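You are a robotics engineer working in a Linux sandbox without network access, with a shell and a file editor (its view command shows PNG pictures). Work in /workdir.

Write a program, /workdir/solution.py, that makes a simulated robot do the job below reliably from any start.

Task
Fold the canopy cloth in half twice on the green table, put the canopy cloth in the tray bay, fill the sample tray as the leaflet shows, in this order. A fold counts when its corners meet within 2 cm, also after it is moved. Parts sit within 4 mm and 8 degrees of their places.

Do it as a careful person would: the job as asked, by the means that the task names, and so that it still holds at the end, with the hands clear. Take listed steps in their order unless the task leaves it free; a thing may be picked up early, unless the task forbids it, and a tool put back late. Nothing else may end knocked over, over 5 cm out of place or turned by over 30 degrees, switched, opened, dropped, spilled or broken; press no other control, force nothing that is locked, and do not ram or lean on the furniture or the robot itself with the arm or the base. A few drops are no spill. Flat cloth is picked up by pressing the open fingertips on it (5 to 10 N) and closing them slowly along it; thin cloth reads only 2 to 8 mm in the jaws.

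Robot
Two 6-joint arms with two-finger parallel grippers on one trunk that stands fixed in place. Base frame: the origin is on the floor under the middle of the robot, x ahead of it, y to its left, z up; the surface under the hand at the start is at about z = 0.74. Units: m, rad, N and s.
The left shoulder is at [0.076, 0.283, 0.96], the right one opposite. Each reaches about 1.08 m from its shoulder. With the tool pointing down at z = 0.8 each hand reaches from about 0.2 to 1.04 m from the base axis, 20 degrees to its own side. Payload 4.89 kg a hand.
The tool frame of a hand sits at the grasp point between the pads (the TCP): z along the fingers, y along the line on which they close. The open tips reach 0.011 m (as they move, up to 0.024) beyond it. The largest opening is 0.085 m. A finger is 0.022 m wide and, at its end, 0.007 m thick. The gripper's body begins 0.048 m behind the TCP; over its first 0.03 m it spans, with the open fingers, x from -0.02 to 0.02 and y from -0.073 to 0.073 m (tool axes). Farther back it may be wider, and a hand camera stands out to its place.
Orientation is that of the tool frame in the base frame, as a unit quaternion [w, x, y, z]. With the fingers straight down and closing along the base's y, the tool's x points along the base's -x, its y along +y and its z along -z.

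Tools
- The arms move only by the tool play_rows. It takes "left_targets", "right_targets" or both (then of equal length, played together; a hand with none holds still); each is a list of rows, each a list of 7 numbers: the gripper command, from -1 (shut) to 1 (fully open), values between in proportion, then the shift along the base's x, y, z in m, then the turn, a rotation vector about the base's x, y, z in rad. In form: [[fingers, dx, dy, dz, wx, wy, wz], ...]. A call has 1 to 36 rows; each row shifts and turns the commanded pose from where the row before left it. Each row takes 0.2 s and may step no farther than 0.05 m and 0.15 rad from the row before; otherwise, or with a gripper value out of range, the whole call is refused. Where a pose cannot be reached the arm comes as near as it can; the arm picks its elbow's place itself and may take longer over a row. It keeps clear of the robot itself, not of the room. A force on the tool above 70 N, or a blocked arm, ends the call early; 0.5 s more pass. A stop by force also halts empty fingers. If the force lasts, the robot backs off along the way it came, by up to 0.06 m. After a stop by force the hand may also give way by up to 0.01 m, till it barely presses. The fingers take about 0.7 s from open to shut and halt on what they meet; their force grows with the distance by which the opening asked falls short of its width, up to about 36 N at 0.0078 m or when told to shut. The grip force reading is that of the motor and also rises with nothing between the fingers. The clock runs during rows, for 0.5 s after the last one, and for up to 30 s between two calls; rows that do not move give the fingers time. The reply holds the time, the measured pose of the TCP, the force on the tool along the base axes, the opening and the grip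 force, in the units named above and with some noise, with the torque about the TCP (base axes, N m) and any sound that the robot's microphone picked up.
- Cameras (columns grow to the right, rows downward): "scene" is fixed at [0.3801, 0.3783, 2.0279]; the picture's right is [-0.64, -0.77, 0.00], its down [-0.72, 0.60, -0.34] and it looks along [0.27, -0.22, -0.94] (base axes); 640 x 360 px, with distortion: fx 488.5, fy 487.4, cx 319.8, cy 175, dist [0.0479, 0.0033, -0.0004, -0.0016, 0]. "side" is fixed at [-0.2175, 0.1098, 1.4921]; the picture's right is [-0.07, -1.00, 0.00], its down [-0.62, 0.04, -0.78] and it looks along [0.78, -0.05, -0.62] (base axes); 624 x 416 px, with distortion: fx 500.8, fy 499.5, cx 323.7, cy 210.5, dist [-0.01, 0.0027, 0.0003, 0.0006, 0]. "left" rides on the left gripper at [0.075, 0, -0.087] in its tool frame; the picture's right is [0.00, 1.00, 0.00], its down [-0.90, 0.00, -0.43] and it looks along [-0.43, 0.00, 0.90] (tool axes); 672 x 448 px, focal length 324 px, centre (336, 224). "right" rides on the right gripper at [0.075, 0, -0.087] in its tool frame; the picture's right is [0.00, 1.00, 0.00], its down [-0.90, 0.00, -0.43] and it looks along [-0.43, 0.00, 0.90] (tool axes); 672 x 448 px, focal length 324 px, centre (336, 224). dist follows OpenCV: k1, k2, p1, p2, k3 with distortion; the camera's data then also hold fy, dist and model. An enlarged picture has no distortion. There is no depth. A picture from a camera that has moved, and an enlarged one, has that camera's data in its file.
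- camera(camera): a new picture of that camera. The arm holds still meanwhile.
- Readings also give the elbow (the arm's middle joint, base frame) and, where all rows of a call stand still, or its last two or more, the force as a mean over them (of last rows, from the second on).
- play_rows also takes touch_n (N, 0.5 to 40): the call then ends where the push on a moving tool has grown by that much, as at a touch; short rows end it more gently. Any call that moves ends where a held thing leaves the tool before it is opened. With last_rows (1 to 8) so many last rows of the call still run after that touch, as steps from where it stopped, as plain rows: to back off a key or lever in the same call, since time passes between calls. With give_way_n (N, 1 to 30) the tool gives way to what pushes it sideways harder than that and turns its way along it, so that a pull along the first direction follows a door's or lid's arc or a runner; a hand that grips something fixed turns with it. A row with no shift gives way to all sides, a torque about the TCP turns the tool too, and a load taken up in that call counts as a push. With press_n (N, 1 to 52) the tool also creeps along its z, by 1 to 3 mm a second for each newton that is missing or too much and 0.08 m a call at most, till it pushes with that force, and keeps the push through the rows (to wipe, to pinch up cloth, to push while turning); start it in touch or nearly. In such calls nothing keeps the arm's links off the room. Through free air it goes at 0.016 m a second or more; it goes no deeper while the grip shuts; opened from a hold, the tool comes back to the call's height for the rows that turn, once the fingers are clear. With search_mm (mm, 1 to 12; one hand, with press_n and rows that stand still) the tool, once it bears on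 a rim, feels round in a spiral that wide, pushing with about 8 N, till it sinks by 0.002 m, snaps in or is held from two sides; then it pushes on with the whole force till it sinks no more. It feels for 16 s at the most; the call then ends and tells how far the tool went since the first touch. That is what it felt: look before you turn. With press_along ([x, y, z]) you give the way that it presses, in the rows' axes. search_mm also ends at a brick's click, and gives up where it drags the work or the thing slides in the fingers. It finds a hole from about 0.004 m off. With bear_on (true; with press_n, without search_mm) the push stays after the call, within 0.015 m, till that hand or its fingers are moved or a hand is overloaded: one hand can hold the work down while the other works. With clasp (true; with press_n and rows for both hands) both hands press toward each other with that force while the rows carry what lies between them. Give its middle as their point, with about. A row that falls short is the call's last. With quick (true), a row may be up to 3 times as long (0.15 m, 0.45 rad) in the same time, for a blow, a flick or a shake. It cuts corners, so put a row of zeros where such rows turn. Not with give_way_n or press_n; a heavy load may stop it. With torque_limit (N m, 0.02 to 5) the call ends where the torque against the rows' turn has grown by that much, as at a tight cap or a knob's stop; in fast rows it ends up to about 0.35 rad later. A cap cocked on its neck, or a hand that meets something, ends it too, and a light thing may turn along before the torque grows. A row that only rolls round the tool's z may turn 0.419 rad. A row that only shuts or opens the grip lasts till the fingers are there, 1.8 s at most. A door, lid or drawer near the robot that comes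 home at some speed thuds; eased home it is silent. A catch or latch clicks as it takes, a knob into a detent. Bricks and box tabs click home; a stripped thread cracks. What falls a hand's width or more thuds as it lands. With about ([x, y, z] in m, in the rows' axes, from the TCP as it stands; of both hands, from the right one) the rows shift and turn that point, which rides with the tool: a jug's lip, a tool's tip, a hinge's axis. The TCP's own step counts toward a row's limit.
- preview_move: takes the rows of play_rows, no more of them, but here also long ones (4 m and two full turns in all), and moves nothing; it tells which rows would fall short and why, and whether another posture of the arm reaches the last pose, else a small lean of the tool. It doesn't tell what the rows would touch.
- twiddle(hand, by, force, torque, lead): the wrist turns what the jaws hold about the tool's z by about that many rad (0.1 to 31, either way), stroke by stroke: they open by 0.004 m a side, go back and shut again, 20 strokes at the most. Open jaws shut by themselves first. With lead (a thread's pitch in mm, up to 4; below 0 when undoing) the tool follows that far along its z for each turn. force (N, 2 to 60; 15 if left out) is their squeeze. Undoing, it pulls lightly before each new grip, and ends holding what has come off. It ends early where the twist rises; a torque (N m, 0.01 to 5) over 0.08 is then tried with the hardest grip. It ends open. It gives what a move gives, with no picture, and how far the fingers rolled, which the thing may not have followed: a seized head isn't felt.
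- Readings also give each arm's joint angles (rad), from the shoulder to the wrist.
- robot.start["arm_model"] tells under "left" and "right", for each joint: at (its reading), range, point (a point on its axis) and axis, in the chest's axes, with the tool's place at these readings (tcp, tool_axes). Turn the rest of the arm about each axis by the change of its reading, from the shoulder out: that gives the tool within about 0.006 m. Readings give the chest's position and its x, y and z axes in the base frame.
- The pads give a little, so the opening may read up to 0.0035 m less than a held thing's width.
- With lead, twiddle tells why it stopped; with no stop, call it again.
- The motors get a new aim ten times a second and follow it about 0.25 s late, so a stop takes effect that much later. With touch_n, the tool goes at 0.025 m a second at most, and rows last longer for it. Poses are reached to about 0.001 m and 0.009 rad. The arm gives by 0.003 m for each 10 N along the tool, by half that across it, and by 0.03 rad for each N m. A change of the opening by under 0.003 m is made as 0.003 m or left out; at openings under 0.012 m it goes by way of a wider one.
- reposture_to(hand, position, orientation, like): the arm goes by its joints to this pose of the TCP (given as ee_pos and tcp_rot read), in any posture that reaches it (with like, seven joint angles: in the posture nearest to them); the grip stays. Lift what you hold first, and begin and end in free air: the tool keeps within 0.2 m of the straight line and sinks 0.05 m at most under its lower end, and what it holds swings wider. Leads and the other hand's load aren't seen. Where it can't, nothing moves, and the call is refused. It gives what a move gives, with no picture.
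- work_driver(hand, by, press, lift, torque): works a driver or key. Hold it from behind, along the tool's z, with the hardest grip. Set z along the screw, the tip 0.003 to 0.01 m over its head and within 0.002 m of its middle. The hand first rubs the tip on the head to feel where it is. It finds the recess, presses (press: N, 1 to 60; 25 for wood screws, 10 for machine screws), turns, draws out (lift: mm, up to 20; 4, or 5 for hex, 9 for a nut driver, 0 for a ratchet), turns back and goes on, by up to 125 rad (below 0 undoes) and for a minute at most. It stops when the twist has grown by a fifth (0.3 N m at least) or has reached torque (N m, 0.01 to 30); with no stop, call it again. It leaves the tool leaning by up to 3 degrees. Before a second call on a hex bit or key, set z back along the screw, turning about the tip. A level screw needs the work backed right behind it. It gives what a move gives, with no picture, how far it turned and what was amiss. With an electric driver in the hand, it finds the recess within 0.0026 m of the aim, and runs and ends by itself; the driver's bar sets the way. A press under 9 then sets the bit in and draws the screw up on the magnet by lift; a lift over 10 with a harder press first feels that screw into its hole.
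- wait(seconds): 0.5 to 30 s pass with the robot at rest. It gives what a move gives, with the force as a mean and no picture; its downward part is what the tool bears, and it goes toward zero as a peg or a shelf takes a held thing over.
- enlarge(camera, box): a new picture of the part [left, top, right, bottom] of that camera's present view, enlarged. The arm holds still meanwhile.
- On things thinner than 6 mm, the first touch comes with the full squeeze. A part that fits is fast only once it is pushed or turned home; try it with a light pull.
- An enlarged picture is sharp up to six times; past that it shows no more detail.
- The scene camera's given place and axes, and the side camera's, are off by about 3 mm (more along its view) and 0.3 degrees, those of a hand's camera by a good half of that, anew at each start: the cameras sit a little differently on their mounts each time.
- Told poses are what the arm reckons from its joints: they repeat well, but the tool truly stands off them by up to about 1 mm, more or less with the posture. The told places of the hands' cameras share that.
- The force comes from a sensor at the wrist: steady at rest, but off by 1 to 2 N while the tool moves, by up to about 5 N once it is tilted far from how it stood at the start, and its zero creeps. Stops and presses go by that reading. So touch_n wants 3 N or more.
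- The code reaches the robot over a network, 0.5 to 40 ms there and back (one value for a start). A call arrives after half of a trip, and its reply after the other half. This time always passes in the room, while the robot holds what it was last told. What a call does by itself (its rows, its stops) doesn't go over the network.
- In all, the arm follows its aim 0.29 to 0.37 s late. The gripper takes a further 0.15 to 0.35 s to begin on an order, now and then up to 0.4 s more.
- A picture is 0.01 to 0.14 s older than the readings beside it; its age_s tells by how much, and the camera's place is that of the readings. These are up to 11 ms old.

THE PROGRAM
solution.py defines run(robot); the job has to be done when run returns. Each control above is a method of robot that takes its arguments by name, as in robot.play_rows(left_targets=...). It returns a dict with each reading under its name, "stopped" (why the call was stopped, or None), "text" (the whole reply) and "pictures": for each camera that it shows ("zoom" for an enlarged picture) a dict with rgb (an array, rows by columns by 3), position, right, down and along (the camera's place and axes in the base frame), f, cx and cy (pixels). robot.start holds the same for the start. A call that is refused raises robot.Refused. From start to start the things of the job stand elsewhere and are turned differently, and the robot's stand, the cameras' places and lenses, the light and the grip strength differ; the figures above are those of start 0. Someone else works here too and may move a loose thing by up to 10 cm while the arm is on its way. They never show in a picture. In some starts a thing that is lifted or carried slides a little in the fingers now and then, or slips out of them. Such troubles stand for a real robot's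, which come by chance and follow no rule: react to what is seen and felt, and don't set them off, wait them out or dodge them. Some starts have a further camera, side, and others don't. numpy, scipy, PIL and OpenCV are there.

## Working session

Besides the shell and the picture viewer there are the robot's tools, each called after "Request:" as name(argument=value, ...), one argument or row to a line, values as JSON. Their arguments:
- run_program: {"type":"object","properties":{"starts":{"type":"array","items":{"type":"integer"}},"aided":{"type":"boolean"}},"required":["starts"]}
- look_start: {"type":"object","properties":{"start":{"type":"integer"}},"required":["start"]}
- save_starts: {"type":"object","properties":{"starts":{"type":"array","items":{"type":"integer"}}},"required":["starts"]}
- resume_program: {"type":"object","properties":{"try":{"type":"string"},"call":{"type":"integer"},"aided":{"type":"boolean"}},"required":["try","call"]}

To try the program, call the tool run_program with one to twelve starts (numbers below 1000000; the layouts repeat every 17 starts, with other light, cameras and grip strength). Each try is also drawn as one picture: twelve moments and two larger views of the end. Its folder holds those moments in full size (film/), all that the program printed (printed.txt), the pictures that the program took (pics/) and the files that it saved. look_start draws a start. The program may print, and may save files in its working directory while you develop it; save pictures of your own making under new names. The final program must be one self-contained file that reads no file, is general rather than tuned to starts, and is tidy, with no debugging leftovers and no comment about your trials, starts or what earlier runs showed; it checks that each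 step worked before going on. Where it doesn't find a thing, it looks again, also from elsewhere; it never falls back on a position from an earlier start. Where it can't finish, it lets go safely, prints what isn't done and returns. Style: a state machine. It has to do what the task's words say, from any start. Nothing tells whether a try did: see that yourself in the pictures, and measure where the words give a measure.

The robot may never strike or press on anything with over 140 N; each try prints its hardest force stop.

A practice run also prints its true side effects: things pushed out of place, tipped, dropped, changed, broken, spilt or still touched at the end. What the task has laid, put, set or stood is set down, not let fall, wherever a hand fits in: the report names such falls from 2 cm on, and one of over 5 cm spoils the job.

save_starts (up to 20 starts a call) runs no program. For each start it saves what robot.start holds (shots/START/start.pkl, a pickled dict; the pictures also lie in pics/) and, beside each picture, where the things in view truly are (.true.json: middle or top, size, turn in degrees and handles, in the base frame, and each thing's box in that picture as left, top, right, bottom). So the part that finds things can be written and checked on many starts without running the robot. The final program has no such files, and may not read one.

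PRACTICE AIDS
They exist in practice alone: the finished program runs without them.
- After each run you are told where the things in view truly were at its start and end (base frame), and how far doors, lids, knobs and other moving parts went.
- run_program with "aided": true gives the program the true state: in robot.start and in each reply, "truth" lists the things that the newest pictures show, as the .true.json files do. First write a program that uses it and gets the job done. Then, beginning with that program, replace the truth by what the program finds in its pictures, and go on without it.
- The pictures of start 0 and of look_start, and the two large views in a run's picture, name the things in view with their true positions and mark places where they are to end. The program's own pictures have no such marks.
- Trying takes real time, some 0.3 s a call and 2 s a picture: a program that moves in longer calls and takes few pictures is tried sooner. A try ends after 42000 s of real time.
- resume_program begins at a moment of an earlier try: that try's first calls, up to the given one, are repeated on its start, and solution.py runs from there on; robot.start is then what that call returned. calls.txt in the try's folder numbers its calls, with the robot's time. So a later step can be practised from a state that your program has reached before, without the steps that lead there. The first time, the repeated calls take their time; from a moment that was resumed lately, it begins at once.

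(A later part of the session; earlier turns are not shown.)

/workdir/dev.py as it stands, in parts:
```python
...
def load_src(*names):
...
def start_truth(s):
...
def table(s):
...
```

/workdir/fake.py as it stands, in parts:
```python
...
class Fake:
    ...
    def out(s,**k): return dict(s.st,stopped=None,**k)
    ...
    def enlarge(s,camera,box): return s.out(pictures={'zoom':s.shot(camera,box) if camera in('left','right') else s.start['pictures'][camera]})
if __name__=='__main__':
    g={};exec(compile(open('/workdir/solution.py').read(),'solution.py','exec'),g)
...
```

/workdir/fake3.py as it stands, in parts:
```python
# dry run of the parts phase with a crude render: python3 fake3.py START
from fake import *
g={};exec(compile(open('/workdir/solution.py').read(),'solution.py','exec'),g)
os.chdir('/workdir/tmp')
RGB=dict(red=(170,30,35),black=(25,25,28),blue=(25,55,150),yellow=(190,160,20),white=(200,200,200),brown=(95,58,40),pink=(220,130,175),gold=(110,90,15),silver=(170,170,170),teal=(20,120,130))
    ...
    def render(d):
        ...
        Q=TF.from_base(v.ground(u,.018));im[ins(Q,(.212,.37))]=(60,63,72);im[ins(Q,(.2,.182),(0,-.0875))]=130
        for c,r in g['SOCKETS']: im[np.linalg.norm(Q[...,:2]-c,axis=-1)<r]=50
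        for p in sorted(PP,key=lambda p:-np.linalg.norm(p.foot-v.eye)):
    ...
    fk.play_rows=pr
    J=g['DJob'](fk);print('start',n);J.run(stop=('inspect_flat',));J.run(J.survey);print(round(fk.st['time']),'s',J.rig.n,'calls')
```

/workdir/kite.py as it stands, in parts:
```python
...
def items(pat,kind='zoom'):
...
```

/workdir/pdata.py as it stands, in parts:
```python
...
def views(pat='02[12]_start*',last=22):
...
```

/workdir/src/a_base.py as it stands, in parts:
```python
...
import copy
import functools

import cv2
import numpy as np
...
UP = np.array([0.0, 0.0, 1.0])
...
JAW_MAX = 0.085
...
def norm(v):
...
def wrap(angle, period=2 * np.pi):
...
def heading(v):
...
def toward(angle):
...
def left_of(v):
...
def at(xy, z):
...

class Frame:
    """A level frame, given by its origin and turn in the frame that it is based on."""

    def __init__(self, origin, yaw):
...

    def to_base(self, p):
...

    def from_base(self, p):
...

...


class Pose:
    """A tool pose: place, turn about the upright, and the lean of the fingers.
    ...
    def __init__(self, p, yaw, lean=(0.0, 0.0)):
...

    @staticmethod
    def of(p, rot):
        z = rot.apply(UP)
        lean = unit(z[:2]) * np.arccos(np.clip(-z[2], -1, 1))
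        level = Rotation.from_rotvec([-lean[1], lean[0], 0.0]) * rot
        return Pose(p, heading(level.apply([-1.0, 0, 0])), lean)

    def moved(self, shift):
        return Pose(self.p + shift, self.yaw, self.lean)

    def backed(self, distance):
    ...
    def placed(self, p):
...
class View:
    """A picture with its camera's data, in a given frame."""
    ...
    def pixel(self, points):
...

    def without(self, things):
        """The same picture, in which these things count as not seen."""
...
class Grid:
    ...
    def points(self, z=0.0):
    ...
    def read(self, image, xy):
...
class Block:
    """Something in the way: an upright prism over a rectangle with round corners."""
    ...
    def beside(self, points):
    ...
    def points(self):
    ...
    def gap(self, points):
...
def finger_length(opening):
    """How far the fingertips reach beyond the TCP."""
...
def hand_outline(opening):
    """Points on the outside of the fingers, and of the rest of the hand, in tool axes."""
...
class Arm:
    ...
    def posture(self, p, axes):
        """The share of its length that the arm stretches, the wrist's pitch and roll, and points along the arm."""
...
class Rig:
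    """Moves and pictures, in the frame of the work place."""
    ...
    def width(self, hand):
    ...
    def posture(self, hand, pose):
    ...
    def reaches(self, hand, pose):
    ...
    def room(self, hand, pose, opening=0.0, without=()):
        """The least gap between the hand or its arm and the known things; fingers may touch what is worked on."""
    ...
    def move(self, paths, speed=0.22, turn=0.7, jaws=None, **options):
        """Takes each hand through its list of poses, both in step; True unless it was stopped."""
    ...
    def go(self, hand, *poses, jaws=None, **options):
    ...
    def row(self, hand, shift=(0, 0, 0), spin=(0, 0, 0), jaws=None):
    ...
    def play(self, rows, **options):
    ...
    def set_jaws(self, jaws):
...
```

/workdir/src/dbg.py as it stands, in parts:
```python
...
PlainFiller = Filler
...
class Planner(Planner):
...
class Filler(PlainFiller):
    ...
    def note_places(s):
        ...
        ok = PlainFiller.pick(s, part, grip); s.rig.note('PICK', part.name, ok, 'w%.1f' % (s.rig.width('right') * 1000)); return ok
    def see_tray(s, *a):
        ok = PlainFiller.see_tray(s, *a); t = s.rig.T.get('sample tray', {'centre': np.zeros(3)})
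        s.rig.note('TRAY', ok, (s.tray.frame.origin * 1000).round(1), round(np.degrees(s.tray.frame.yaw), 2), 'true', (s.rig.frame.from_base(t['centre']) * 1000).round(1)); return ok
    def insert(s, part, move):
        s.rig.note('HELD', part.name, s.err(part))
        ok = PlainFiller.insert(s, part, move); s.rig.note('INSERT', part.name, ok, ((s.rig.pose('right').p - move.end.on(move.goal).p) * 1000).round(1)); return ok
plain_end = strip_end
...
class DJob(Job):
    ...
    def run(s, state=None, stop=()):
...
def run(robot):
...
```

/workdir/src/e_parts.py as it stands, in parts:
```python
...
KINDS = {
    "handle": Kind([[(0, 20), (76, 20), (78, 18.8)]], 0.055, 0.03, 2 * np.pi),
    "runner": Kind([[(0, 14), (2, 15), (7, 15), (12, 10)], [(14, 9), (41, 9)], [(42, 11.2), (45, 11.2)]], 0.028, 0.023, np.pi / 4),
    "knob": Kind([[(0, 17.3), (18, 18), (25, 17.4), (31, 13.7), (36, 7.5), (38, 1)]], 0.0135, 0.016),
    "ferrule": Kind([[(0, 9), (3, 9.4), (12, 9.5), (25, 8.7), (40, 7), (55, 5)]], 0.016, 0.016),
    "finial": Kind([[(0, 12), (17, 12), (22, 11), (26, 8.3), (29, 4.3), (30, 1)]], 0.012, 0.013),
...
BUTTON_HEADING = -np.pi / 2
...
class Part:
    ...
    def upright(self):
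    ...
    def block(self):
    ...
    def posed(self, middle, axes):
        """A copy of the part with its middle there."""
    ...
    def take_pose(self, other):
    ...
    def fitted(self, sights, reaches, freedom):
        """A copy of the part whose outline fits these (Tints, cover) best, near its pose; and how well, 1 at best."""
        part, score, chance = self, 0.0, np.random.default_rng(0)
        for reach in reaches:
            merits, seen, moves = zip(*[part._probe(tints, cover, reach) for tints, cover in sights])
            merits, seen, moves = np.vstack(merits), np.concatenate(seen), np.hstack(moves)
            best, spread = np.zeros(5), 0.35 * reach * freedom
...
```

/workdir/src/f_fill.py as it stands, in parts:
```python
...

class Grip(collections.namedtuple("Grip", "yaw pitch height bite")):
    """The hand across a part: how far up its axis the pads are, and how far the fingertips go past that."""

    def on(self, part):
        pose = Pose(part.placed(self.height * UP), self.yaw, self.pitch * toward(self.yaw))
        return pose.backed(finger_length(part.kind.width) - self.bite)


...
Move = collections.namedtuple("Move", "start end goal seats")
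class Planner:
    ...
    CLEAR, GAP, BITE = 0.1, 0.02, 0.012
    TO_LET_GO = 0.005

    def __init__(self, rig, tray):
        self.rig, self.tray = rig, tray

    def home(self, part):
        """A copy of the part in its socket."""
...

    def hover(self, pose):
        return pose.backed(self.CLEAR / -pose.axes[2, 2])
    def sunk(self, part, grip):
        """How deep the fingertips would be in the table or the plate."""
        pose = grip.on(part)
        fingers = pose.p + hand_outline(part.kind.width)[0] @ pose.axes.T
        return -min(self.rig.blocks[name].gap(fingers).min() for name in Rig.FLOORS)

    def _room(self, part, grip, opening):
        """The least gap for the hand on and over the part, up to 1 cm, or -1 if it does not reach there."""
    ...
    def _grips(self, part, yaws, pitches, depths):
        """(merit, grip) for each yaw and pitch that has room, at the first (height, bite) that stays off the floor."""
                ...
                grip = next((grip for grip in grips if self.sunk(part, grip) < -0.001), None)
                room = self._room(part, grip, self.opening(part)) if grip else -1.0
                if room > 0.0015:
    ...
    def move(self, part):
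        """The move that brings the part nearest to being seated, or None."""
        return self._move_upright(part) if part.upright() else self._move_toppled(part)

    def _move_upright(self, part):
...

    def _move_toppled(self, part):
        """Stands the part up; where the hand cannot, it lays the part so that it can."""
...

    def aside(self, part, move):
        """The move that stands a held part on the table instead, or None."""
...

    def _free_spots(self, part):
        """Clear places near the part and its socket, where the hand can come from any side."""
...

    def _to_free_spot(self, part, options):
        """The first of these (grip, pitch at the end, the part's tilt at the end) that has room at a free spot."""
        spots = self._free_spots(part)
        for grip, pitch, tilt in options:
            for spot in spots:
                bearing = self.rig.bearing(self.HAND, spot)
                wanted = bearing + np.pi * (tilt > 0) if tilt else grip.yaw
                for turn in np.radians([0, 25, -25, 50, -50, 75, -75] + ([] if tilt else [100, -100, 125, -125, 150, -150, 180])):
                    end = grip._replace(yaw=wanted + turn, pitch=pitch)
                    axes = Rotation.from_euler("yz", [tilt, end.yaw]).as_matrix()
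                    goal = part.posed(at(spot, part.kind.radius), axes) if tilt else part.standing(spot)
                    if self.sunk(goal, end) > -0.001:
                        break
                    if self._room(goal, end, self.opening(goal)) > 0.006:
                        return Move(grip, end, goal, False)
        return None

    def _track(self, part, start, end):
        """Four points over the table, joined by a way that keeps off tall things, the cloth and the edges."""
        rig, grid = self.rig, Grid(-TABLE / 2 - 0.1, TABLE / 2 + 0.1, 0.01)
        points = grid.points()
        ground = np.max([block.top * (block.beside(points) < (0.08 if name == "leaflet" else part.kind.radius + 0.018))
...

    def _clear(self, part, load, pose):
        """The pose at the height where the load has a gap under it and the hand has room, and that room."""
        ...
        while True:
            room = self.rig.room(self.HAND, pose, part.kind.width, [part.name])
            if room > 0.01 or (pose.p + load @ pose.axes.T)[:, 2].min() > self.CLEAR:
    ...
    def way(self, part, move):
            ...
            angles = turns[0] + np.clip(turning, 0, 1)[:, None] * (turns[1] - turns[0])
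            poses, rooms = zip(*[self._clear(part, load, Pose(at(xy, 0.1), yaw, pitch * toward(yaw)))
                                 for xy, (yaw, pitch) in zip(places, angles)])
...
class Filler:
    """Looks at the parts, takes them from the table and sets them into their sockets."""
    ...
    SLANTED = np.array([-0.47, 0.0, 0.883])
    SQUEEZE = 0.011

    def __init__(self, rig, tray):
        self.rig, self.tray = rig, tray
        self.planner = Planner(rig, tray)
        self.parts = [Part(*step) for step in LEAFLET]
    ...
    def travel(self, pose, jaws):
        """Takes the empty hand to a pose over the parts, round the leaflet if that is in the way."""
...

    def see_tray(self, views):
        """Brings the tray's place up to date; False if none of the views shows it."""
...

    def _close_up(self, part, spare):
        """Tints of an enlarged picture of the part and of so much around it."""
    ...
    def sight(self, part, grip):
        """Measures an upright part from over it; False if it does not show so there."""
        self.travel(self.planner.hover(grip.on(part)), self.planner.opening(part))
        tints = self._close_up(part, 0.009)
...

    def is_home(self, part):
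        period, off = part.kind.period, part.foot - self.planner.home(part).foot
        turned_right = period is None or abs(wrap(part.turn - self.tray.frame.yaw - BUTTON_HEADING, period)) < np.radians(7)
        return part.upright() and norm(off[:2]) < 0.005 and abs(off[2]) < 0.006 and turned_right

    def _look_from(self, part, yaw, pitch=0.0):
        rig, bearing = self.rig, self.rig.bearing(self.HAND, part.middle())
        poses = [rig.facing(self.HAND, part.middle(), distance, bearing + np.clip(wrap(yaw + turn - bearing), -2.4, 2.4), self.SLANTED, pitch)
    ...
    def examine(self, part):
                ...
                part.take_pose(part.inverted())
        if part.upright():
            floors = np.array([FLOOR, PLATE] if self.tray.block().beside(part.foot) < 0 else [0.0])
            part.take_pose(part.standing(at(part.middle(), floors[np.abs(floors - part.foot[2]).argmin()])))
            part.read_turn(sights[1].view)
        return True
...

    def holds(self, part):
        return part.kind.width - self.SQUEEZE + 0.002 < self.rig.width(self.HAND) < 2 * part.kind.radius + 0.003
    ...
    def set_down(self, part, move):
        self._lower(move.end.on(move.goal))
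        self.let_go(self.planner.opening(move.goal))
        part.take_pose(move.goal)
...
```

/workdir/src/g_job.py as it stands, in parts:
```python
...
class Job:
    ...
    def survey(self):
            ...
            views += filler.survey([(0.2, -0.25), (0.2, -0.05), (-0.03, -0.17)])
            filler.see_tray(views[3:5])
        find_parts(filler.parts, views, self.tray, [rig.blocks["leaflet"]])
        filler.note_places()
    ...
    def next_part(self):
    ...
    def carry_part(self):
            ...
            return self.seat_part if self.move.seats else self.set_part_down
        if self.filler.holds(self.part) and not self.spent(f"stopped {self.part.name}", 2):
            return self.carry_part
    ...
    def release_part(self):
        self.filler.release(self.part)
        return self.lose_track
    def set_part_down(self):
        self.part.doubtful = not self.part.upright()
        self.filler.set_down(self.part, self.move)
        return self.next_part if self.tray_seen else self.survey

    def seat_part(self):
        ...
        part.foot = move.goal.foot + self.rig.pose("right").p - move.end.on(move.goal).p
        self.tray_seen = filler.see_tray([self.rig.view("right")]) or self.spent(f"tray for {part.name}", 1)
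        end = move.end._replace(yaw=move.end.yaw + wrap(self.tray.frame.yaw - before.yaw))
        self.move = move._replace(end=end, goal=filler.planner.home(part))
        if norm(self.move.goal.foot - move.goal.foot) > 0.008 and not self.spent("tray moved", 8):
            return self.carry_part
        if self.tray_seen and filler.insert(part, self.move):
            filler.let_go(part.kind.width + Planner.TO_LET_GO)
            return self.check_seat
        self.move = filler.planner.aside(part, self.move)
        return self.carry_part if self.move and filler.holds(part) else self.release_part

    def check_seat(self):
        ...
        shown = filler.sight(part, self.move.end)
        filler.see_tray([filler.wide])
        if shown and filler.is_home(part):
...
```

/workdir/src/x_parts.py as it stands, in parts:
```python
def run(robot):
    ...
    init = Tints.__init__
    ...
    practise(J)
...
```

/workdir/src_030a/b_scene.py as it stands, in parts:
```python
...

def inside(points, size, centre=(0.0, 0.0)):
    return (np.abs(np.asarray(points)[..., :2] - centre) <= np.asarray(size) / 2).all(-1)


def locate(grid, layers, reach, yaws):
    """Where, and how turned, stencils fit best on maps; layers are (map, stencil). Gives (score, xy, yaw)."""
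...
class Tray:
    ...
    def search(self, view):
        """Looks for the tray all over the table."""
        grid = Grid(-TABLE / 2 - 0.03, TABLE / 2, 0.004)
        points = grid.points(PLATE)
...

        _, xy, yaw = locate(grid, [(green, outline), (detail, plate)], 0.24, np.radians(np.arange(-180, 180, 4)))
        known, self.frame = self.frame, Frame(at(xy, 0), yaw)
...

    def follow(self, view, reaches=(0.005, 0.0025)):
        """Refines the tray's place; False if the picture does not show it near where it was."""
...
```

```bash
cd /workdir; python3 - <<'E'
s=open('src/b_scene.py').read()
s=s.replace('''        """Looks for the tray all over the table."""
''','''        """Looks for the tray all over the table, or near where it was if it has been seen before."""
''')
old=s[s.index("        _, xy, yaw = locate(grid, [(green, outline), (detail, plate)]"):s.index("    def follow(self")]
new='''        known = self.frame
        yaws = known.yaw + np.radians(np.arange(-32, 33, 2)) if known else np.radians(np.arange(-180, 180, 4))
        _, xy, yaw = locate(grid, [(green, outline), (detail, plate)], 0.24, yaws)
        self.frame = Frame(at(xy, 0), yaw)
        if (not known or norm(self.frame.origin - known.origin) < 0.15) and self.follow(view, (0.01, 0.005, 0.003)):
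            return True
        self.frame = known
        return False

'''
s=s.replace(old,new)
open('src/b_scene.py','w').write(s)
s=open('src/f_fill.py').read()
old=s[s.index("    def see_tray(self"):s.index("    def _close_up(")]
new='''    def see_tray(self, view, afresh=False):
        """Brings the tray's place up to date; False if the view does not show it."""
        view = view.without([part for part in self.parts if part.foot is not None])
        found = self.tray.follow(view, (0.006, 0.003, 0.0015)) or afresh and self.tray.search(view)
        self.note_places()
        return found

'''
s=s.replace(old,new)
old=s[s.index("    def is_home("):s.index("    def _look_from(")]
new='''    def is_home(self, part):
        off = part.foot - self.planner.home(part).foot
        if not part.upright() or norm(off[:2]) > 0.005 or abs(off[2]) > 0.006:
            return False
        return part.kind is not KINDS["handle"] or abs(wrap(part.turn - self.tray.frame.yaw - BUTTON_HEADING)) < np.radians(6)

'''
s=s.replace(old,new)
open('src/f_fill.py','w').write(s)
s=open('src/g_job.py').read()
s=s.replace("            filler.see_tray(views[3:5])\n","            any(filler.see_tray(view, afresh=True) for view in views[3:])\n")
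s=s.replace('filler.see_tray([self.rig.view("right")])','filler.see_tray(self.rig.view("right"))').replace("filler.see_tray([filler.wide])","filler.see_tray(filler.wide)")
old=s[s.index('        if norm(self.move.goal.foot - move.goal.foot) > 0.008'):s.index("        if self.tray_seen and filler.insert")]
s=s.replace(old,"")
open('src/g_job.py','w').write(s)
s=open('src/dbg.py').read()
s=s.replace("    def see_tray(s, *a):\n        ok = PlainFiller.see_tray(s, *a);","    def see_tray(s, *a, **k):\n        ok = PlainFiller.see_tray(s, *a, **k);")
open('src/dbg.py','w').write(s)
s=open('fake3.py').read()
s=s.replace("os.chdir('/workdir/tmp')","os.makedirs('/workdir/tmp/f'+sys.argv[1],exist_ok=True);os.chdir('/workdir/tmp/f'+sys.argv[1])")
s=s.replace("        for c,r in g['SOCKETS']","        im[ins(Q,(.0966,.0118),(0,-.1709))]=210\n        for c,r in g['SOCKETS']")
s=s.replace("J.run(stop=('inspect_flat',));","J.run(stop=('inspect_flat',));L=eval(os.environ.get('LIE','[]'));P=J.filler.parts;P[:]=[P[k] for k in L]+[p for k,p in enumerate(P) if k not in L];nx=J.next_part;J.next_part=lambda:J.finish if L and sum(p.seated for p in P)>=len(L) else nx();J.next_part.__name__='next_part';")
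open('fake3.py','w').write(s)
E
./build.sh a_base.py b_scene.py c_sheet.py d_cloth.py e_parts.py f_fill.py g_job.py dbg.py x_parts.py; (LIE='[1,4,7,8,11]' python3 fake3.py 2 > tmp/o1 2>&1 & LIE='[0,5,6,9,10]' python3 fake3.py 5 > tmp/o2 2>&1; wait); cat tmp/o1 tmp/o2;  grep "PLAN\|EXAM" tmp/f2/notes.txt | cut -c1-150; grep "PLAN\|EXAM" tmp/f5/notes.txt | cut -c1-150
```

```text
start 2

Not done: the black handle and the parts after it are not in the tray
survey .? survey Ep? survey Ep? survey Ep? survey Ep? survey Ep? survey Ep? survey Ep? survey Ep? survey Ep? survey finish
385 s 270 calls
start 5

~~~~~~~~~~^^^^^^^^^^^^^^^^^^^^^^^^^^^^^^^^^^^^
  File "solution.py", line 1620, in fitted
    merits, seen, moves = zip(*[part._probe(tints, cover, reach) for tints, cover in sights])
                                ~~~~~~~~~~~^^^^^^^^^^^^^^^^^^^^^
  File "solution.py", line 1605, in _probe
    shades, cover, free = (cv2.remap(image, probes, None, cv2.INTER_LINEAR) for image in (tints.shades, cover, view.free))
    ^^^^^^^^^^^^^^^^^^^
  File "solution.py", line 1605, in <genexpr>
    shades, cover, free = (cv2.remap(image, probes, None, cv2.INTER_LINEAR) for image in (tints.shades, cover, view.free))
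                           ~~~~~~~~~^^^^^^^^^^^^^^^^^^^^^^^^^^^^^^^^^^^^^^^
cv2.error: OpenCV(4.12.0) /io/opencv/modules/imgproc/src/imgwarp.cpp:1713: error: (-215:Assertion failed) dst.cols < SHRT_MAX && dst.rows < SHRT_MAX && src.cols < SHRT_MAX && src.rows < SHRT_MAX in function 'remap'


survey .? survey
48 s 44 calls
28 39 PLAN black handle 0.4s [7.558 0.6   0.067 0.012] [1.57 0.6 ] seat tilt0
56 79 EXAMINE black handle True 0.97 [ -2.3  -3.2 -19. ] turn93 tilt90/0 [451. 162.  20.] [-0.576 -0.818 -0.001]
56 79 PLAN black handle 0.1s NONE
81 115 EXAMINE black handle True 0.97 [ -2.3  -3.2 -19. ] turn93 tilt90/0 [451. 162.  20.] [-0.576 -0.818 -0.001]
81 115 PLAN black handle 0.1s NONE
106 150 EXAMINE black handle True 0.97 [ -2.3  -3.2 -19. ] turn93 tilt90/0 [451. 162.  20.] [-0.576 -0.818 -0.001]
106 150 PLAN black handle 0.1s NONE
131 186 EXAMINE black handle True 0.97 [ -2.3  -3.2 -19. ] turn93 tilt90/0 [451. 162.  20.] [-0.576 -0.818 -0.001]
131 186 PLAN black handle 0.1s NONE
156 222 EXAMINE black handle True 0.97 [ -2.3  -3.2 -19. ] turn94 tilt89/0 [451. 162.  20.] [-0.576 -0.817  0.001]
156 222 PLAN black handle 0.1s NONE
181 257 EXAMINE black handle True 0.97 [ -2.3  -3.2 -19. ] turn93 tilt90/0 [451. 162.  20.] [-0.576 -0.818 -0.001]
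181 257 PLAN black handle 0.1s NONE
206 293 EXAMINE black handle True 0.97 [ -2.3  -3.2 -19. ] turn93 tilt90/0 [451. 162.  20.] [-0.576 -0.818 -0.001]
206 293 PLAN black handle 0.1s NONE
231 329 EXAMINE black handle True 0.97 [ -2.3  -3.2 -19. ] turn93 tilt90/0 [451. 162.  20.] [-0.576 -0.818 -0.001]
231 329 PLAN black handle 0.1s NONE
256 364 EXAMINE black handle True 0.97 [ -2.3  -3.2 -19. ] turn93 tilt90/0 [451. 162.  20.] [-0.576 -0.818 -0.001]
256 364 PLAN black handle 0.1s NONE
28 33 PLAN red handle 1.2s [2.775 0.2   0.067 0.012] [3.139 0.2  ] seat tilt0
```

```bash
cd /workdir; python3 - <<'E'
s=open('src/e_parts.py').read()
s=s.replace('''        part, score, chance = self, 0.0, np.random.default_rng(0)
        for reach in reaches:
''','''        part, score, chance = self, 0.0, np.random.default_rng(0)
        sights = [(tints, cover) for tints, cover in sights if tints.view.frames(self.points())]
        for reach in reaches if sights else ():
''')
open('src/e_parts.py','w').write(s)
s=open('src/a_base.py').read()
s=s.replace('''    def without(self, things):''','''    def frames(self, points):
        """Whether all the points lie well before the camera, and some of them in its picture."""
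        size = np.array([self.width, self.height])
        return ((points - self.eye) @ self.axes[2]).min() > 0.07 and inside(self.pixel(points), size, size / 2).any()

    def without(self, things):''')
s=s.replace('''class Frame:''','''def inside(points, size, centre=(0.0, 0.0)):
    return (np.abs(np.asarray(points)[..., :2] - centre) <= np.asarray(size) / 2).all(-1)


class Frame:''')
open('src/a_base.py','w').write(s)
s=open('src/b_scene.py').read()
s=s.replace('''def inside(points, size, centre=(0.0, 0.0)):
    return (np.abs(np.asarray(points)[..., :2] - centre) <= np.asarray(size) / 2).all(-1)


''','')
open('src/b_scene.py','w').write(s)
s=open('src/f_fill.py').read()
old=s[s.index("    @staticmethod\n    def opening("):s.index("    def hover(")]
new='''    @staticmethod
    def opening(part, grip):
        """How wide the jaws are as they come down on the part."""
        if part.upright():
            return part.kind.width + 0.01
        askew = abs(np.arcsin(part.axes[:2, 2] @ left_of(toward(grip.yaw))))
        return round(min(2 * part.kind.radius / np.cos(askew) + 0.03 * askew + 0.013, JAW_MAX), 3)

'''
s=s.replace(old,new)
s=s.replace("self.opening(part))","self.opening(part, grip))").replace("self.opening(goal))","self.opening(goal, end))").replace("self.planner.opening(part)","self.planner.opening(part, grip)").replace("self.planner.opening(move.goal)","self.planner.opening(move.goal, move.end)")
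old=s[s.index("    def _move_toppled("):s.index("    def aside(")]
new='''    def _move_toppled(self, part, askew):
        """Stands the part up; where the hand cannot, it lays the part so that it can. Jaws that come askew turn it."""
        kind, axis = part.kind, part.axes[:, 2]
        yaws = heading(axis) + askew + np.radians(np.arange(0, 360, 30 if axis[2] < -0.98 else 180))
        standing, laying = [], []
        for most in (0.008, 0.004):
            depths = [(height, bite) for height in (kind.waist, kind.hold + self.BITE) for bite in np.arange(most, -0.001, -0.002)]
            for merit, grip in self._grips(part, yaws, np.arange(-1.0, 1.01, 0.1), depths):
                tilt = np.copysign(part.tilt(), axis[:2] @ toward(grip.yaw))
                for options, rest in [(laying, np.copysign(np.pi / 2, tilt))] + [(standing, 0.0)] * (askew == 0):
                    pitch = grip.pitch + tilt - rest
                    if abs(pitch) < 1.05:
                        options.append((merit - 0.02 * (grip.pitch ** 2 + pitch ** 2), (grip, pitch, rest)))
        return self._to_free_spot(part, [option for options in (standing, laying) for _, option in sorted(options, reverse=True)])

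'''
s=s.replace(old,new)
s=s.replace("        return self._move_upright(part) if part.upright() else self._move_toppled(part)\n","""        if part.upright():
            return self._move_upright(part)
        return next(filter(None, (self._move_toppled(part, askew) for askew in (0, 0.25, -0.25, 0.5, -0.5, 0.7, -0.7))), None)
""")
open('src/f_fill.py','w').write(s)
E
cat > t28.py <<'E'
# planner feasibility for toppled parts, no rendering: python3 t28.py layouts
from fake import *
import time
g=load_src('a_base.py','b_scene.py','e_parts.py','f_fill.py');globals().update({k:v for k,v in g.items() if k[0]!='_'})
def setup(n):
    rig=Rig(Fake(n,None));F=rig.frame=Frame(*table(n));F.yaw=wrap(F.yaw+np.pi*(F.origin[:2]@left_of(toward(F.yaw))<0));F=rig.frame=Frame(F.origin,F.yaw)
    TT={k.replace(' sample',''):t for k,t in start_truth(n).items()};tr=Tray();tr.frame=Frame([.225,-.118,0],0)
    v=loadv(sorted(glob.glob('runs/02[129]_start%d/view_*_left.pkl'%n)+glob.glob('runs/02[129]_start%d/view_*_left.pkl'%(n+17)))[1])[0] if 0 else None
    t=TT.get('leaflet');rig.blocks={'table':Block((0,0),TABLE,0.),'leaflet':Leaflet(Frame(at(F.from_base(t['centre'])-[0,.0965,0],0),np.radians(t['yaw'])-F.yaw)) if t else Leaflet(Frame([.08,.1,0],0))}
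    f=Filler(rig,tr)
    for p in f.parts: p.foot=at(F.from_base(TT[p.name]['centre']),0);p.turn=np.radians(TT[p.name]['yaw'])-F.yaw if p.kind.period else None
    f.note_places();return rig,f
def loadv(*a): pass
if __name__=='__main__':
  for n in map(int,sys.argv[2:]):
    rig,f=setup(n);rng=np.random.default_rng(n);out=[];t0=time.time()
    for p in f.parts:
        s=''
        if sys.argv[1]=='lie':
            while 1:
                xy=p.foot[:2]+rng.random()*(f.planner.home(p).foot-p.foot)[:2]+rng.normal(0,.02,2);z=PLATE*(f.tray.block().beside(at(xy,0))<0)
                q=p.posed(at(xy,p.kind.radius+z),Rotation.from_euler('yz',[np.pi/2,rng.uniform(0,7)]).as_matrix())
                if min(b.gap(q.points()).min() for k,b in rig.blocks.items() if k!=p.name)>-.001 and inside(xy,TABLE-.02): break
            p.take_pose(q);s='(%d,%d)'%tuple(xy*1000)
        for k in range(5):
            m=f.planner.move(p)
            if m is None: s+='X';break
            a=m.start.on(p);fk=rig.robot;b=rig.frame.to_base(a.p);x,y,z,w=(Rotation.from_euler('z',rig.frame.yaw)*a.rot).as_quat();rig.last=dict(rig.last,right_ee_pos=b,right_tcp_rot=[w,x,y,z])
            way=f.planner.way(p,m);rm=min(rig.room('right',q,p.kind.width,[p.name]) for q in way);st=max(rig.posture('right',q).stretch for q in way)
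            s+=('S%s'%('%.1f'%m.start.pitch if m.start.pitch else '') if m.seats else 'L' if m.goal.tilt()>1 else 'A' if p.upright() else 'U')+('[r%d]'%(rm*1000) if rm<.005 else '')+('[s%.2f]'%st if st>.985 else '')
            if m.seats: break
            p.take_pose(m.goal);p.turn=rng.uniform(0,7) if p.kind.period else None
        p.seated=True;f.note_places();out.append(s if sys.argv[1]!='lie' or 'X' in s or '[' in s else s.split(')')[1])
    print(n,'%.0fs'%(time.time()-t0),' '.join(out),flush=True)
E
(python3 t28.py up 0 1 2 3 4 5 6 7 8 > tmp/o1 2>&1 & python3 t28.py up 9 10 11 12 13 14 15 16 > tmp/o2 2>&1; wait); cat tmp/o1 tmp/o2
(python3 t28.py lie 0 1 2 3 4 5 6 7 8 > tmp/o1 2>&1 & python3 t28.py lie 9 10 11 12 13 14 15 16 > tmp/o2 2>&1; wait); cat tmp/o1 tmp/o2
```

```text
0 7s S S S S S S S S S S S S
1 8s S S S S S S S S S S S S
2 9s S0.2 AS S0.3 S S S S S S S S S
3 7s S S S S S S S S S S S S
4 7s S AS S S S0.3 S S S S0.4 S S S
5 13s S-0.2 S S S S0.2 S S S S0.2 S S S
6 11s S S0.2 X S S S S S0.3 S S S S0.4
7 7s S S S S S S S S S S S S
8 6s S S S S S S S S S S S S
9 7s S S S S S S S S S S S S
10 8s S S0.2 S0.2 AS S S S S S S S S
11 6s S S S0.4 S S S S S X S S0.2 S
12 8s S S AS S0.2 S S S S S S S S
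13 7s AS S S S0.1 S S S S0.4 S S S S
14 12s S S S S S S S S S S S S
15 10s S S S S S S S S S S S S
16 8s S S S S S S S S S S S S
0 22s US LUS LUS LUS (361,-278)X US US LUS US US LUS (352,-92)X
1 17s LUS US US LUS LUS US LUS US (346,-138)X US LUS US
2 21s US LUS LUS US LUS LUS US LUS LUS LUS LUS LUS
3 29s LUS US LUS US LUS LUS US US US US LUS LUS
4 18s LUS US LUS US LUS LUS LUS LUS LUS US US LUS
5 24s LLUS0.2 US US LUS LUS0.2 LUS US LUS LUS0.2 LUS US LUS
6 17s LUS LLUS US US (181,-185)X LUS LUS LUS US US LUS LUS
7 19s US US US LUS US LUS LUS LUS LUS LUS US LUS
8 22s LUS US US LUS LUS US US US US US US US
9 17s US US US LUS (407,-175)X LUS LUS US US US LUS (343,-202)X
10 16s LUS US LUS LUS LUS US US LUS LUS US US US
11 16s US US LUS US US US (265,-191)X US (283,89)X US LUS US
12 19s US LUS (393,97)L[s1.00]US LUS LUS US (261,-187)X LUS (357,-235)X US US US
13 27s (379,174)X US LUS US US LUS US (297,-89)X LUS US LUS US
14 12s US LUS US US LUS LUS US US US US US LUS
15 12s US LUS LUS US LUS LUS US US US US US US
16 15s US US LUS LUS LUS US LUS LUS US US US US
```

```bash
cd /workdir; python3 - <<'E'
s=open('src/f_fill.py').read()
s=s.replace('''class Grip(collections.namedtuple("Grip", "yaw pitch height bite")):
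    """The hand across a part: how far up its axis the pads are, and how far the fingertips go past that."""

    def on(self, part):
        pose = Pose(part.placed(self.height * UP), self.yaw, self.pitch * toward(self.yaw))
        return pose.backed(finger_length(part.kind.width) - self.bite)
''','''class Grip(collections.namedtuple("Grip", "yaw pitch height bite width opening")):
    """The hand on a part: how far up its axis the pads are, how far the fingertips go past that, and the jaws."""

    SQUEEZE = 0.011

    def on(self, part):
        pose = Pose(part.placed(self.height * UP), self.yaw, self.pitch * toward(self.yaw))
        return pose.backed(finger_length(self.width) - self.bite)
''')
old=s[s.index("    @staticmethod\n    def opening("):s.index("    def hover(")]
s=s.replace(old,"")
s=s.replace("hand_outline(part.kind.width)[0] @ pose.axes.T\n        return -min","hand_outline(grip.width)[0] @ pose.axes.T\n        return -min")
old=s[s.index("    def _room(self, part"):s.index("    def _free_spots(")]
new='''    def _room(self, part, grip):
        """The least gap for the open hand on and over the part, up to 1 cm, or -1 if it does not reach there."""
        rig, pose = self.rig, grip.on(part)
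        poses = [pose, pose.moved(self.CLEAR * UP), self.hover(pose)]
        if not all(rig.reaches(self.HAND, pose) for pose in poses):
            return -1.0
        return min(0.01, *(rig.room(self.HAND, pose, grip.opening, [part.name]) for pose in poses))

    def _grips(self, part, yaws, pitches, depths, width, opening):
        """(merit, grip) for each yaw and pitch that has room, at the first (height, bite) that stays off the floor."""
        rig, now = self.rig, self.rig.pose(self.HAND)
        roll, bearing = wrap(now.yaw - rig.bearing(self.HAND, now.p)), rig.bearing(self.HAND, part.foot)
        for yaw in yaws:
            for pitch in pitches:
                grips = (Grip(yaw, pitch, *depth, width, min(opening, JAW_MAX)) for depth in depths)
                grip = next((grip for grip in grips if self.sunk(part, grip) < -0.001), None)
                room = self._room(part, grip) if grip else -1.0
                if room > 0.0012:
                    yield room + 0.5 * grip.bite - 0.001 * abs(wrap(yaw - bearing) - roll), grip

    def move(self, part):
        """The move that brings the part nearest to being seated, or None."""
        if part.upright():
            return self._move_upright(part)
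        options = itertools.chain(self._across(part, 0.0, 0.013), self._endwise(part), *(
            self._across(part, askew, spare) for spare in (0.013, 0.005) for askew in (0.01, 0.25, -0.25, 0.5, -0.5, 0.7, -0.7)))
        return self._to_free_spot(part, options)

    def _move_upright(self, part):
        rig, kind, goal = self.rig, part.kind, self.home(part)
        bearings = [rig.bearing(self.HAND, foot) for foot in (part.foot, goal.foot)]
        yaws = bearings[0] + np.radians(np.arange(0, 360, 7.5))
        if kind is KINDS["handle"] and part.turn is not None:
            yaws = part.turn + np.radians(np.add.outer([0, 180], [0, 15, -15, 30, -30, 38, -38, 44, -44]).ravel())
        depths = [(kind.hold + self.BITE, bite) for bite in (self.BITE, 0.009, 0.006)]
        socket_room = functools.cache(lambda grip: self._room(goal, grip) if self.sunk(goal, grip) < 0.006 else -1.0)
        direct, other = [], []
        for spare, lean in itertools.product((0.01, 0.006), np.arange(0.0, 0.95, 0.1)):
            if direct and max(merit for merit, _ in direct) > 0.024 - 0.03 * lean or other and spare < 0.01 and not lean:
                break
            for merit, grip in self._grips(part, yaws, {lean, -lean}, depths, kind.width, kind.width + spare):
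                other.append((merit - 0.03 * lean, grip))
                for yaw in self._socket_yaws(part, grip.yaw):
                    end = grip._replace(yaw=yaw, opening=kind.width + 0.005)
                    if socket_room(end) > 0.0005:
                        twist = abs(wrap(yaw - bearings[1]) - wrap(grip.yaw - bearings[0]))
                        direct.append((other[-1][0] + socket_room(end) - 0.0005 * twist, Move(grip, end, goal, True)))
        if direct:
            return max(direct, key=lambda option: option[0])[1]
        return self._to_free_spot(part, [(grip, grip.pitch, None) for _, grip in sorted(other, reverse=True)])

    def _socket_yaws(self, part, yaw):
        """The yaws at the socket that turn the part as the leaflet shows, if it is taken at this yaw."""
        period = part.kind.period
        if period is None or part.turn is None:
            return self.tray.frame.yaw + np.radians(np.arange(0, 360, 15))
        return yaw + self.tray.frame.yaw + BUTTON_HEADING - part.turn + np.arange(0, 2 * np.pi - 0.01, period)

    def _across(self, part, askew, spare):
        """Options for a toppled part with the jaws on its sides: first to stand it up, then to lay it elsewhere."""
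        kind, axis = part.kind, part.axes[:, 2]
        yaws = heading(axis) + askew + np.radians(np.arange(0, 360, 30 if axis[2] < -0.98 else 180))
        opening = 2 * kind.radius / np.cos(askew) + 0.03 * abs(askew) + spare
        standing, laying = [], []
        for most in (0.008, 0.004):
            depths = list(itertools.product((kind.waist, kind.hold + self.BITE), np.arange(most, -0.001, -0.002)))
            for merit, grip in self._grips(part, yaws, np.arange(-1.0, 1.01, 0.1), depths, kind.width, opening):
                side = np.copysign(1.0, axis[:2] @ toward(grip.yaw))
                for options, rest, way in [(laying, np.pi / 2, np.pi * (side < 0))] + [(standing, 0.0, None)] * (abs(askew) < 0.1):
                    pitch = grip.pitch + side * (part.tilt() - rest)
                    if abs(pitch) < 1.05:
                        options.append((merit - 0.02 * (grip.pitch ** 2 + pitch ** 2), (grip, pitch, way)))
        for options in (standing, laying):
            yield from (option for _, option in sorted(options, key=lambda entry: -entry[0]))

    def _endwise(self, part):
        """Options for laying a lying part elsewhere with the jaws on its ends."""
        kind, axis = part.kind, part.axes[:, 2]
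        yaws = heading(axis) + np.array([0.5, -0.5] if abs(axis[2]) < 0.25 else []) * np.pi
        depths = [(kind.height / 2, bite) for bite in (0.01, 0.006, 0.003)]
        grips = self._grips(part, yaws, np.arange(-0.8, 0.81, 0.1), depths, kind.height, kind.height + 0.012)
        for _, grip in sorted(grips, key=lambda entry: 0.02 * entry[1].pitch ** 2 - entry[0]):
            yield grip, grip.pitch, heading(axis) - grip.yaw

    def aside(self, part, move):
        """The move that stands a held part on the table instead, or None."""
        return self._to_free_spot(part, [(move.start._replace(yaw=move.end.yaw), move.end.pitch, None)])

'''
s=s.replace(old,new)
old=s[s.index("    def _to_free_spot("):s.index("    def _track(")]
new='''    def _to_free_spot(self, part, options):
        """The first option that has room at a free spot, or None.

        An option is a grip, the pitch at the end, and where the part then points, from the hand's yaw;
        None for that if it stands. It is laid with its top toward the robot, from where it is easy to stand up.
        """
        spots = self._free_spots(part)
        for grip, pitch, way in options:
            for spot in spots:
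                wanted, most = (grip.yaw, 180) if way is None else (self.rig.bearing(self.HAND, spot) + np.pi - way, 60)
                for turn in sorted(np.radians(np.arange(-most, most + 1, 20)), key=abs):
                    end, goal = grip._replace(yaw=wanted + turn, pitch=pitch), part.standing(spot)
                    if way is not None:
                        goal = part.posed(at(spot, part.kind.radius), Rotation.from_euler("yz", [np.pi / 2, end.yaw + way]).as_matrix())
                    if self.sunk(goal, end) > -0.001:
                        break
                    if self._room(goal, end) > 0.006:
                        return Move(grip, end, goal, False)
        return None

'''
s=s.replace(old,new)
s=s.replace("def _clear(self, part, load, pose):","def _clear(self, part, load, width, pose):").replace("room = self.rig.room(self.HAND, pose, part.kind.width, [part.name])","room = self.rig.room(self.HAND, pose, width, [part.name])").replace("self._clear(part, load, Pose(","self._clear(part, load, move.end.width, Pose(")
s=s.replace("    TO_LET_GO = 0.005\n","").replace("    SQUEEZE = 0.011\n\n    def __init__(self, rig, tray):\n        self.rig, self.tray = rig, tray\n        self.planner","\n    def __init__(self, rig, tray):\n        self.rig, self.tray = rig, tray\n        self.planner")
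s=s.replace("self.planner.opening(part, grip))\n        tints","grip.opening)\n        tints")
old=s[s.index("    def holds(self, part)"):]
new='''    def holds(self, grip):
        return -Grip.SQUEEZE + 0.002 < self.rig.width(self.HAND) - grip.width < 0.009

    def pick(self, part, grip):
        """Closes the jaws on the part; False if the hand meets something first or finds nothing."""
        rig, pose = self.rig, grip.on(part)
        self.travel(pose.moved(Planner.CLEAR * UP), grip.opening)
        rig.go(self.HAND, pose.placed(at(pose.p, part.points()[:, 2].max() + 0.035)))
        if not rig.go(self.HAND, pose, touch_n=5):
            return False
        rig.set_jaws({self.HAND: grip.width - Grip.SQUEEZE})
        return self.holds(grip)

    def carry(self, part, move):
        """Lifts the held part and takes it to over its goal; False if the hand is stopped or has lost it."""
        first, *way = self.planner.way(part, move)
        return all(self.rig.go(self.HAND, *poses, speed=0.12) and self.holds(move.end) for poses in ([first], way))

    def let_go(self, grip):
        rig = self.rig
        rig.set_jaws({self.HAND: grip.opening})
        pose = rig.pose(self.HAND)
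        rig.go(self.HAND, pose.moved(0.03 * UP), speed=0.06)
        rig.go(self.HAND, pose.moved(Planner.CLEAR * UP))

    def release(self, grip):
        """Opens the hand where it is, after lowering what it may still hold until that touches."""
        if self.rig.jaws[self.HAND] < grip.width and self.holds(grip):
            self.rig.go(self.HAND, self.rig.pose(self.HAND).moved(-0.15 * UP), touch_n=3)
        self.let_go(grip)

    def lower(self, move):
        """Brings the held part straight down to its goal, or until it touches."""
        rig, pose, height = self.rig, move.end.on(move.goal), self.rig.pose(self.HAND).p[2]
        if rig.go(self.HAND, pose.placed(at(pose.p, height)), pose.placed(at(pose.p, min(height, pose.p[2] + 0.03))), speed=0.1):
            rig.go(self.HAND, pose.moved(-0.004 * UP), touch_n=3)

    def insert(self, move):
        """Lowers the held part into its socket, feeling for it if need be; False if it does not go in."""
        rig, bottom = self.rig, move.end.on(move.goal).p[2] + max(self.planner.sunk(move.goal, move.end), 0.0)
        self.lower(move)
        for feeling in (dict(press_n=7, give_way_n=2), dict(press_n=8, search_mm=5)):
            if self.holds(move.end) and rig.pose(self.HAND).p[2] > bottom + 0.0035:
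                rig.play({self.HAND: [rig.row(self.HAND)] * 4}, press_along=[0.0, 0.0, -1.0], **feeling)
        return self.holds(move.end) and rig.pose(self.HAND).p[2] <= bottom + 0.0035
'''
s=s.replace(old,new)
open('src/f_fill.py','w').write(s)
s=open('src/a_base.py').read()
s=s.replace("import functools\n","import functools\nimport itertools\n")
open('src/a_base.py','w').write(s)
s=open('src/g_job.py').read()
s=s.replace("self.filler.holds(self.part)","self.filler.holds(self.move.end)").replace("self.filler.release(self.part)","self.filler.release(self.move.start)")
s=s.replace("        self.filler.set_down(self.part, self.move)\n","        self.filler.lower(self.move)\n        self.filler.let_go(self.move.end)\n        self.part.take_pose(self.move.goal)\n")
s=s.replace("filler.insert(part, self.move):\n            filler.let_go(part.kind.width + Planner.TO_LET_GO)","filler.insert(self.move):\n            filler.let_go(end)")
s=s.replace('''        self.move = filler.planner.aside(part, self.move)
        return self.carry_part if self.move and filler.holds(part) else self.release_part
''','''        aside = filler.holds(end) and filler.planner.aside(part, self.move)
        self.move = aside or self.move
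        return self.carry_part if aside else self.release_part
''')
open('src/g_job.py','w').write(s)
s=open('src/dbg.py').read()
s=s.replace("    def insert(s, part, move):\n","    def insert(s, move):\n        part = [p for p in s.parts if p.name == move.goal.name][0]\n").replace("PlainFiller.insert(s, part, move)","PlainFiller.insert(s, move)")
open('src/dbg.py','w').write(s)
s=open('t28.py').read()
s=s.replace("rig.room('right',q,p.kind.width,[p.name])","rig.room('right',q,m.end.width,[p.name])").replace("'L' if m.goal.tilt()>1","'E' if m.start.width==p.kind.height else 'L' if m.goal.tilt()>1")
old=s[s.index("    v=loadv("):s.index("    f=Filler")]
new='''    import pdata
    fs=[f for k in (n,n+17) for d in glob.glob('runs/02[0129]_start%d'%k) for f in sorted(glob.glob(d+'/view_*_left.pkl'))[1:2]]
    t=TT.get('leaflet');L=None
    if t: L=Leaflet(Frame(at(F.from_base(t['centre'])-[0,.0965,0],0),np.radians(t['yaw'])-F.yaw))
    elif fs: v=pdata.loadv(fs[0])[0];v.__class__=View;L=Leaflet.search(v)
    else: L=Leaflet.search(View(rig.robot.start['pictures']['scene'],F))
    if not L: print('no leaflet');L=Leaflet(Frame([.08,.1,0],0))
    rig.blocks={'table':Block((0,0),TABLE,0.),'leaflet':L}
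'''
s=s.replace(old,new)
open('t28.py','w').write(s)
E
(python3 t28.py up 2 4 5 6  > tmp/o1 2>&1 & python3 t28.py up 10 11 12 13 > tmp/o2 2>&1; wait); cat tmp/o1 tmp/o2
(python3 t28.py lie 0 1 2 3 4 5 6 7 8 > tmp/o1 2>&1 & python3 t28.py lie 9 10 11 12 13 14 15 16 > tmp/o2 2>&1; wait); cat tmp/o1 tmp/o2
```

```text
2 7s S0.2 AS S0.3 S S S S S S S S S
4 10s S AS S S S0.3 S S S S0.4 S S S
5 8s S-0.2 S S S S0.2 S S S S0.2 S S S
6 6s S S0.2 X S S S S S0.3 S S S S0.4
10 12s S S0.2 S0.2 AS S S S S S S S S
11 8s S S S0.4 S S S S S X S S0.2 S
12 7s S S AS S0.2 S S S S S S S S
13 7s AS S S S0.1 S S S S0.4 S S S S
0 16s US LUS LUS EUS EUS LUS US US US US US LUS
1 25s LUS US US EUS LUS US EUS US (346,-138)X US LUS US
2 24s US LUS EUS US LUS LUS US LUS LUS LUS LUS LUS
3 27s EUS US LUS US LUS LUS US US US US LUS LUS
4 18s LUS US LUS US LUS EUS LUS EUS LUS US US LUS
5 20s LUS0.2 US US US LUS0.2 US LUS LUS US0.2 US US US
6 23s LUS LUS (460,179)X EUS LUS EUS US US US US LUS US
7 26s US US US LUS US LUS EUS LUS LUS LUS US LUS
8 16s LUS US US EUS LUS US US US US US US US
9 18s US US US EUS EUS US US LUS LUS EUS US US
10 18s LUS US LUS EUS US LUS US LUS US US US US
11 23s US US LUS US US US (265,-191)X US (283,89)X US LUS US
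12 38s US LUS EUS LUS LUS US (261,-187)X LUS EUS US US US
13 17s (379,174)X US EUS US US LUS US EUS LUS US LUS US
14 18s US LUS US US LUS LUS US US US US US LUS
15 49s US LUS LUS LUS US US US LUS US US US LUS
16 16s US US LUS EUS LUS US LUS LUS US US US US
```

```bash
cd /workdir
cat > t29.py <<'E'
from t28 import *
for n,k in ((6,2),(11,8)):
    rig,f=setup(n)
    for p in f.parts[:k]: p.seated=True
    f.note_places();p=f.parts[k];L=rig.blocks['leaflet'];print(n,p.name,p.foot,'leaflet',L.frame.origin,L.frame.yaw,'true' if 'leaflet' in start_truth(n) else '',[(q.name,q.foot[:2]) for q in f.parts if norm(q.foot-p.foot)<.12 and q is not p])
    b=rig.bearing('right',p.foot);print('bearing',b)
    for dy in np.radians(np.arange(-45,46,15)):
      for flip in (1,-1):
        row=[]
        for pitch in np.arange(.3,1.15,.1):
            gr=Grip(b+dy+np.pi*(flip<0),pitch*flip,p.kind.hold+.012,.012,p.kind.width,p.kind.width+.01);a=gr.on(p);P=[a,a.moved(.1*UP),f.planner.hover(a)]
            if not all(rig.reaches('right',q) for q in P): row.append('  -'+''.join('.' if rig.reaches('right',q) else 'x' for q in P));continue
            r=min((rig.room('right',q,gr.opening,[k for k in rig.blocks if k!=nm]),nm,i) for nm in rig.blocks if nm!=p.name for i,q in enumerate(P));row.append('%3d%s%d'%(r[0]*1000,r[1][:2],r[2]))
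        print('%4d'%np.degrees(dy),flip,' '.join(row))
E
python3 t29.py
```

```text
6 blue handle [0.444 0.169 0.   ] leaflet [0.12  0.094 0.   ] -0.04270751601051106  [('pink knob', array([0.5  , 0.069])), ('teal finial', array([0.387, 0.1  ]))]
bearing 1.4771153882327634
 -45 1   -xxx   -xxx   -xxx   -xxx   -xxx   -xxx   -xx.   -xx.   -xx.
 -45 -1   -xxx   -xxx   -xxx   -xxx   -xxx   -xxx   -xx.   -xx.   -xx.
 -29 1   -xxx   -xxx   -xxx   -xxx   -xx.   -xx.   -xx.   -xx.   -xx.
 -29 -1   -xxx   -xxx   -xxx   -xxx   -xx.   -xx.   -xx.   -xx.   -xx.
 -14 1   -xxx   -xxx   -xxx   -xx.   -xx.   -xx.   2ye0 -21ye0 -40ye0
 -14 -1   -xxx   -xxx   -xxx   -xx.   -xx.   -xx.   -xxx   -xxx   -xxx
   0 1   -xxx   -xxx   -xx.   -xx.   -xx.  23ye0  -2ye0 -28ye0 -55ye0
   0 -1   -xxx   -xxx   -xxx   -xxx   -xxx   -xxx   -xxx   -xxx   -xxx
  14 1   -xxx   -xxx   -xx.   -xx.   -xx.  25ye0   0ye0 -27ye0 -54ye0
  14 -1   -xxx   -xxx   -xx.   -xx.   -xx.   -xx.   -xx.   -xxx   -xxx
  29 1   -xxx   -xxx   -xx.   -xx.   -xx.   -xx.  -4ye0 -34ye0 -60ye0
  29 -1   -xxx   -xxx   -xx.   -xx.   -xx.   -xx.  -4ye0 -34ye0 -60ye0
  45 1   -xxx   -xxx   -xxx   -xx.   -xx.   -xx.   -xx.   -xx.   -xx.
  45 -1   -xxx   -xxx   -xxx   -xx.   -xx.   -xx.   -xx.   -xx.   -xx.
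11 brown ferrule [0.318 0.144 0.   ] leaflet [0.042 0.099 0.   ] 0.0166341571300837  []
bearing 1.694180181311121
 -45 1   -xxx   -xxx   -xxx   -xxx   -xxx   -xxx   -xxx   -xx.   -xx.
 -45 -1   -xxx   -xxx   -xxx   -xxx   -xxx   -xxx   -xxx   -xx.   -xx.
 -29 1   -xxx   -xxx   -xxx   -xxx   -xx.   -xx.   -xx.   -xx.   -xx.
 -29 -1   -xxx   -xxx   -xxx   -xxx   -xx.   -xx.   -xx.   -xx.   -xx.
 -14 1   -xxx   -xxx   -xxx   -xx.   -xx.   -xx.   -xx.   -x..   -x..
 -14 -1   -xxx   -xxx   -xxx   -xx.   -xx.   -xx.   -xxx   -xxx   -xxx
   0 1   -xxx   -xxx   -xx.   -xx.   -xx.   -x.. -27ye0 -26ye0 -37ri0
   0 -1   -xxx   -xxx   -xxx   -xxx   -xxx   -xxx   -xxx   -xxx   -xxx
  14 1   -xxx   -xxx   -xx.   -xx.   -xx.   -x..   0go0 -14go0 -31ta0
  14 -1   -xxx   -xxx   -xx.   -xx.   -xx.   -xx.   -xxx   -xxx   -xxx
  29 1   -xxx   -xxx   -xxx   -xx.   -xx.   -xx.   -x..   -x..   -x..
  29 -1   -xxx   -xxx   -xxx   -xx.   -xx.   -xx.   -x..   -x..   -x..
  45 1   -xxx   -xxx   -xxx   -xxx   -xx.   -xx.   -xx.   -xx.   -xx.
  45 -1   -xxx   -xxx   -xxx   -xxx   -xx.   -xx.   -xx.   -xx.   -xx.
```

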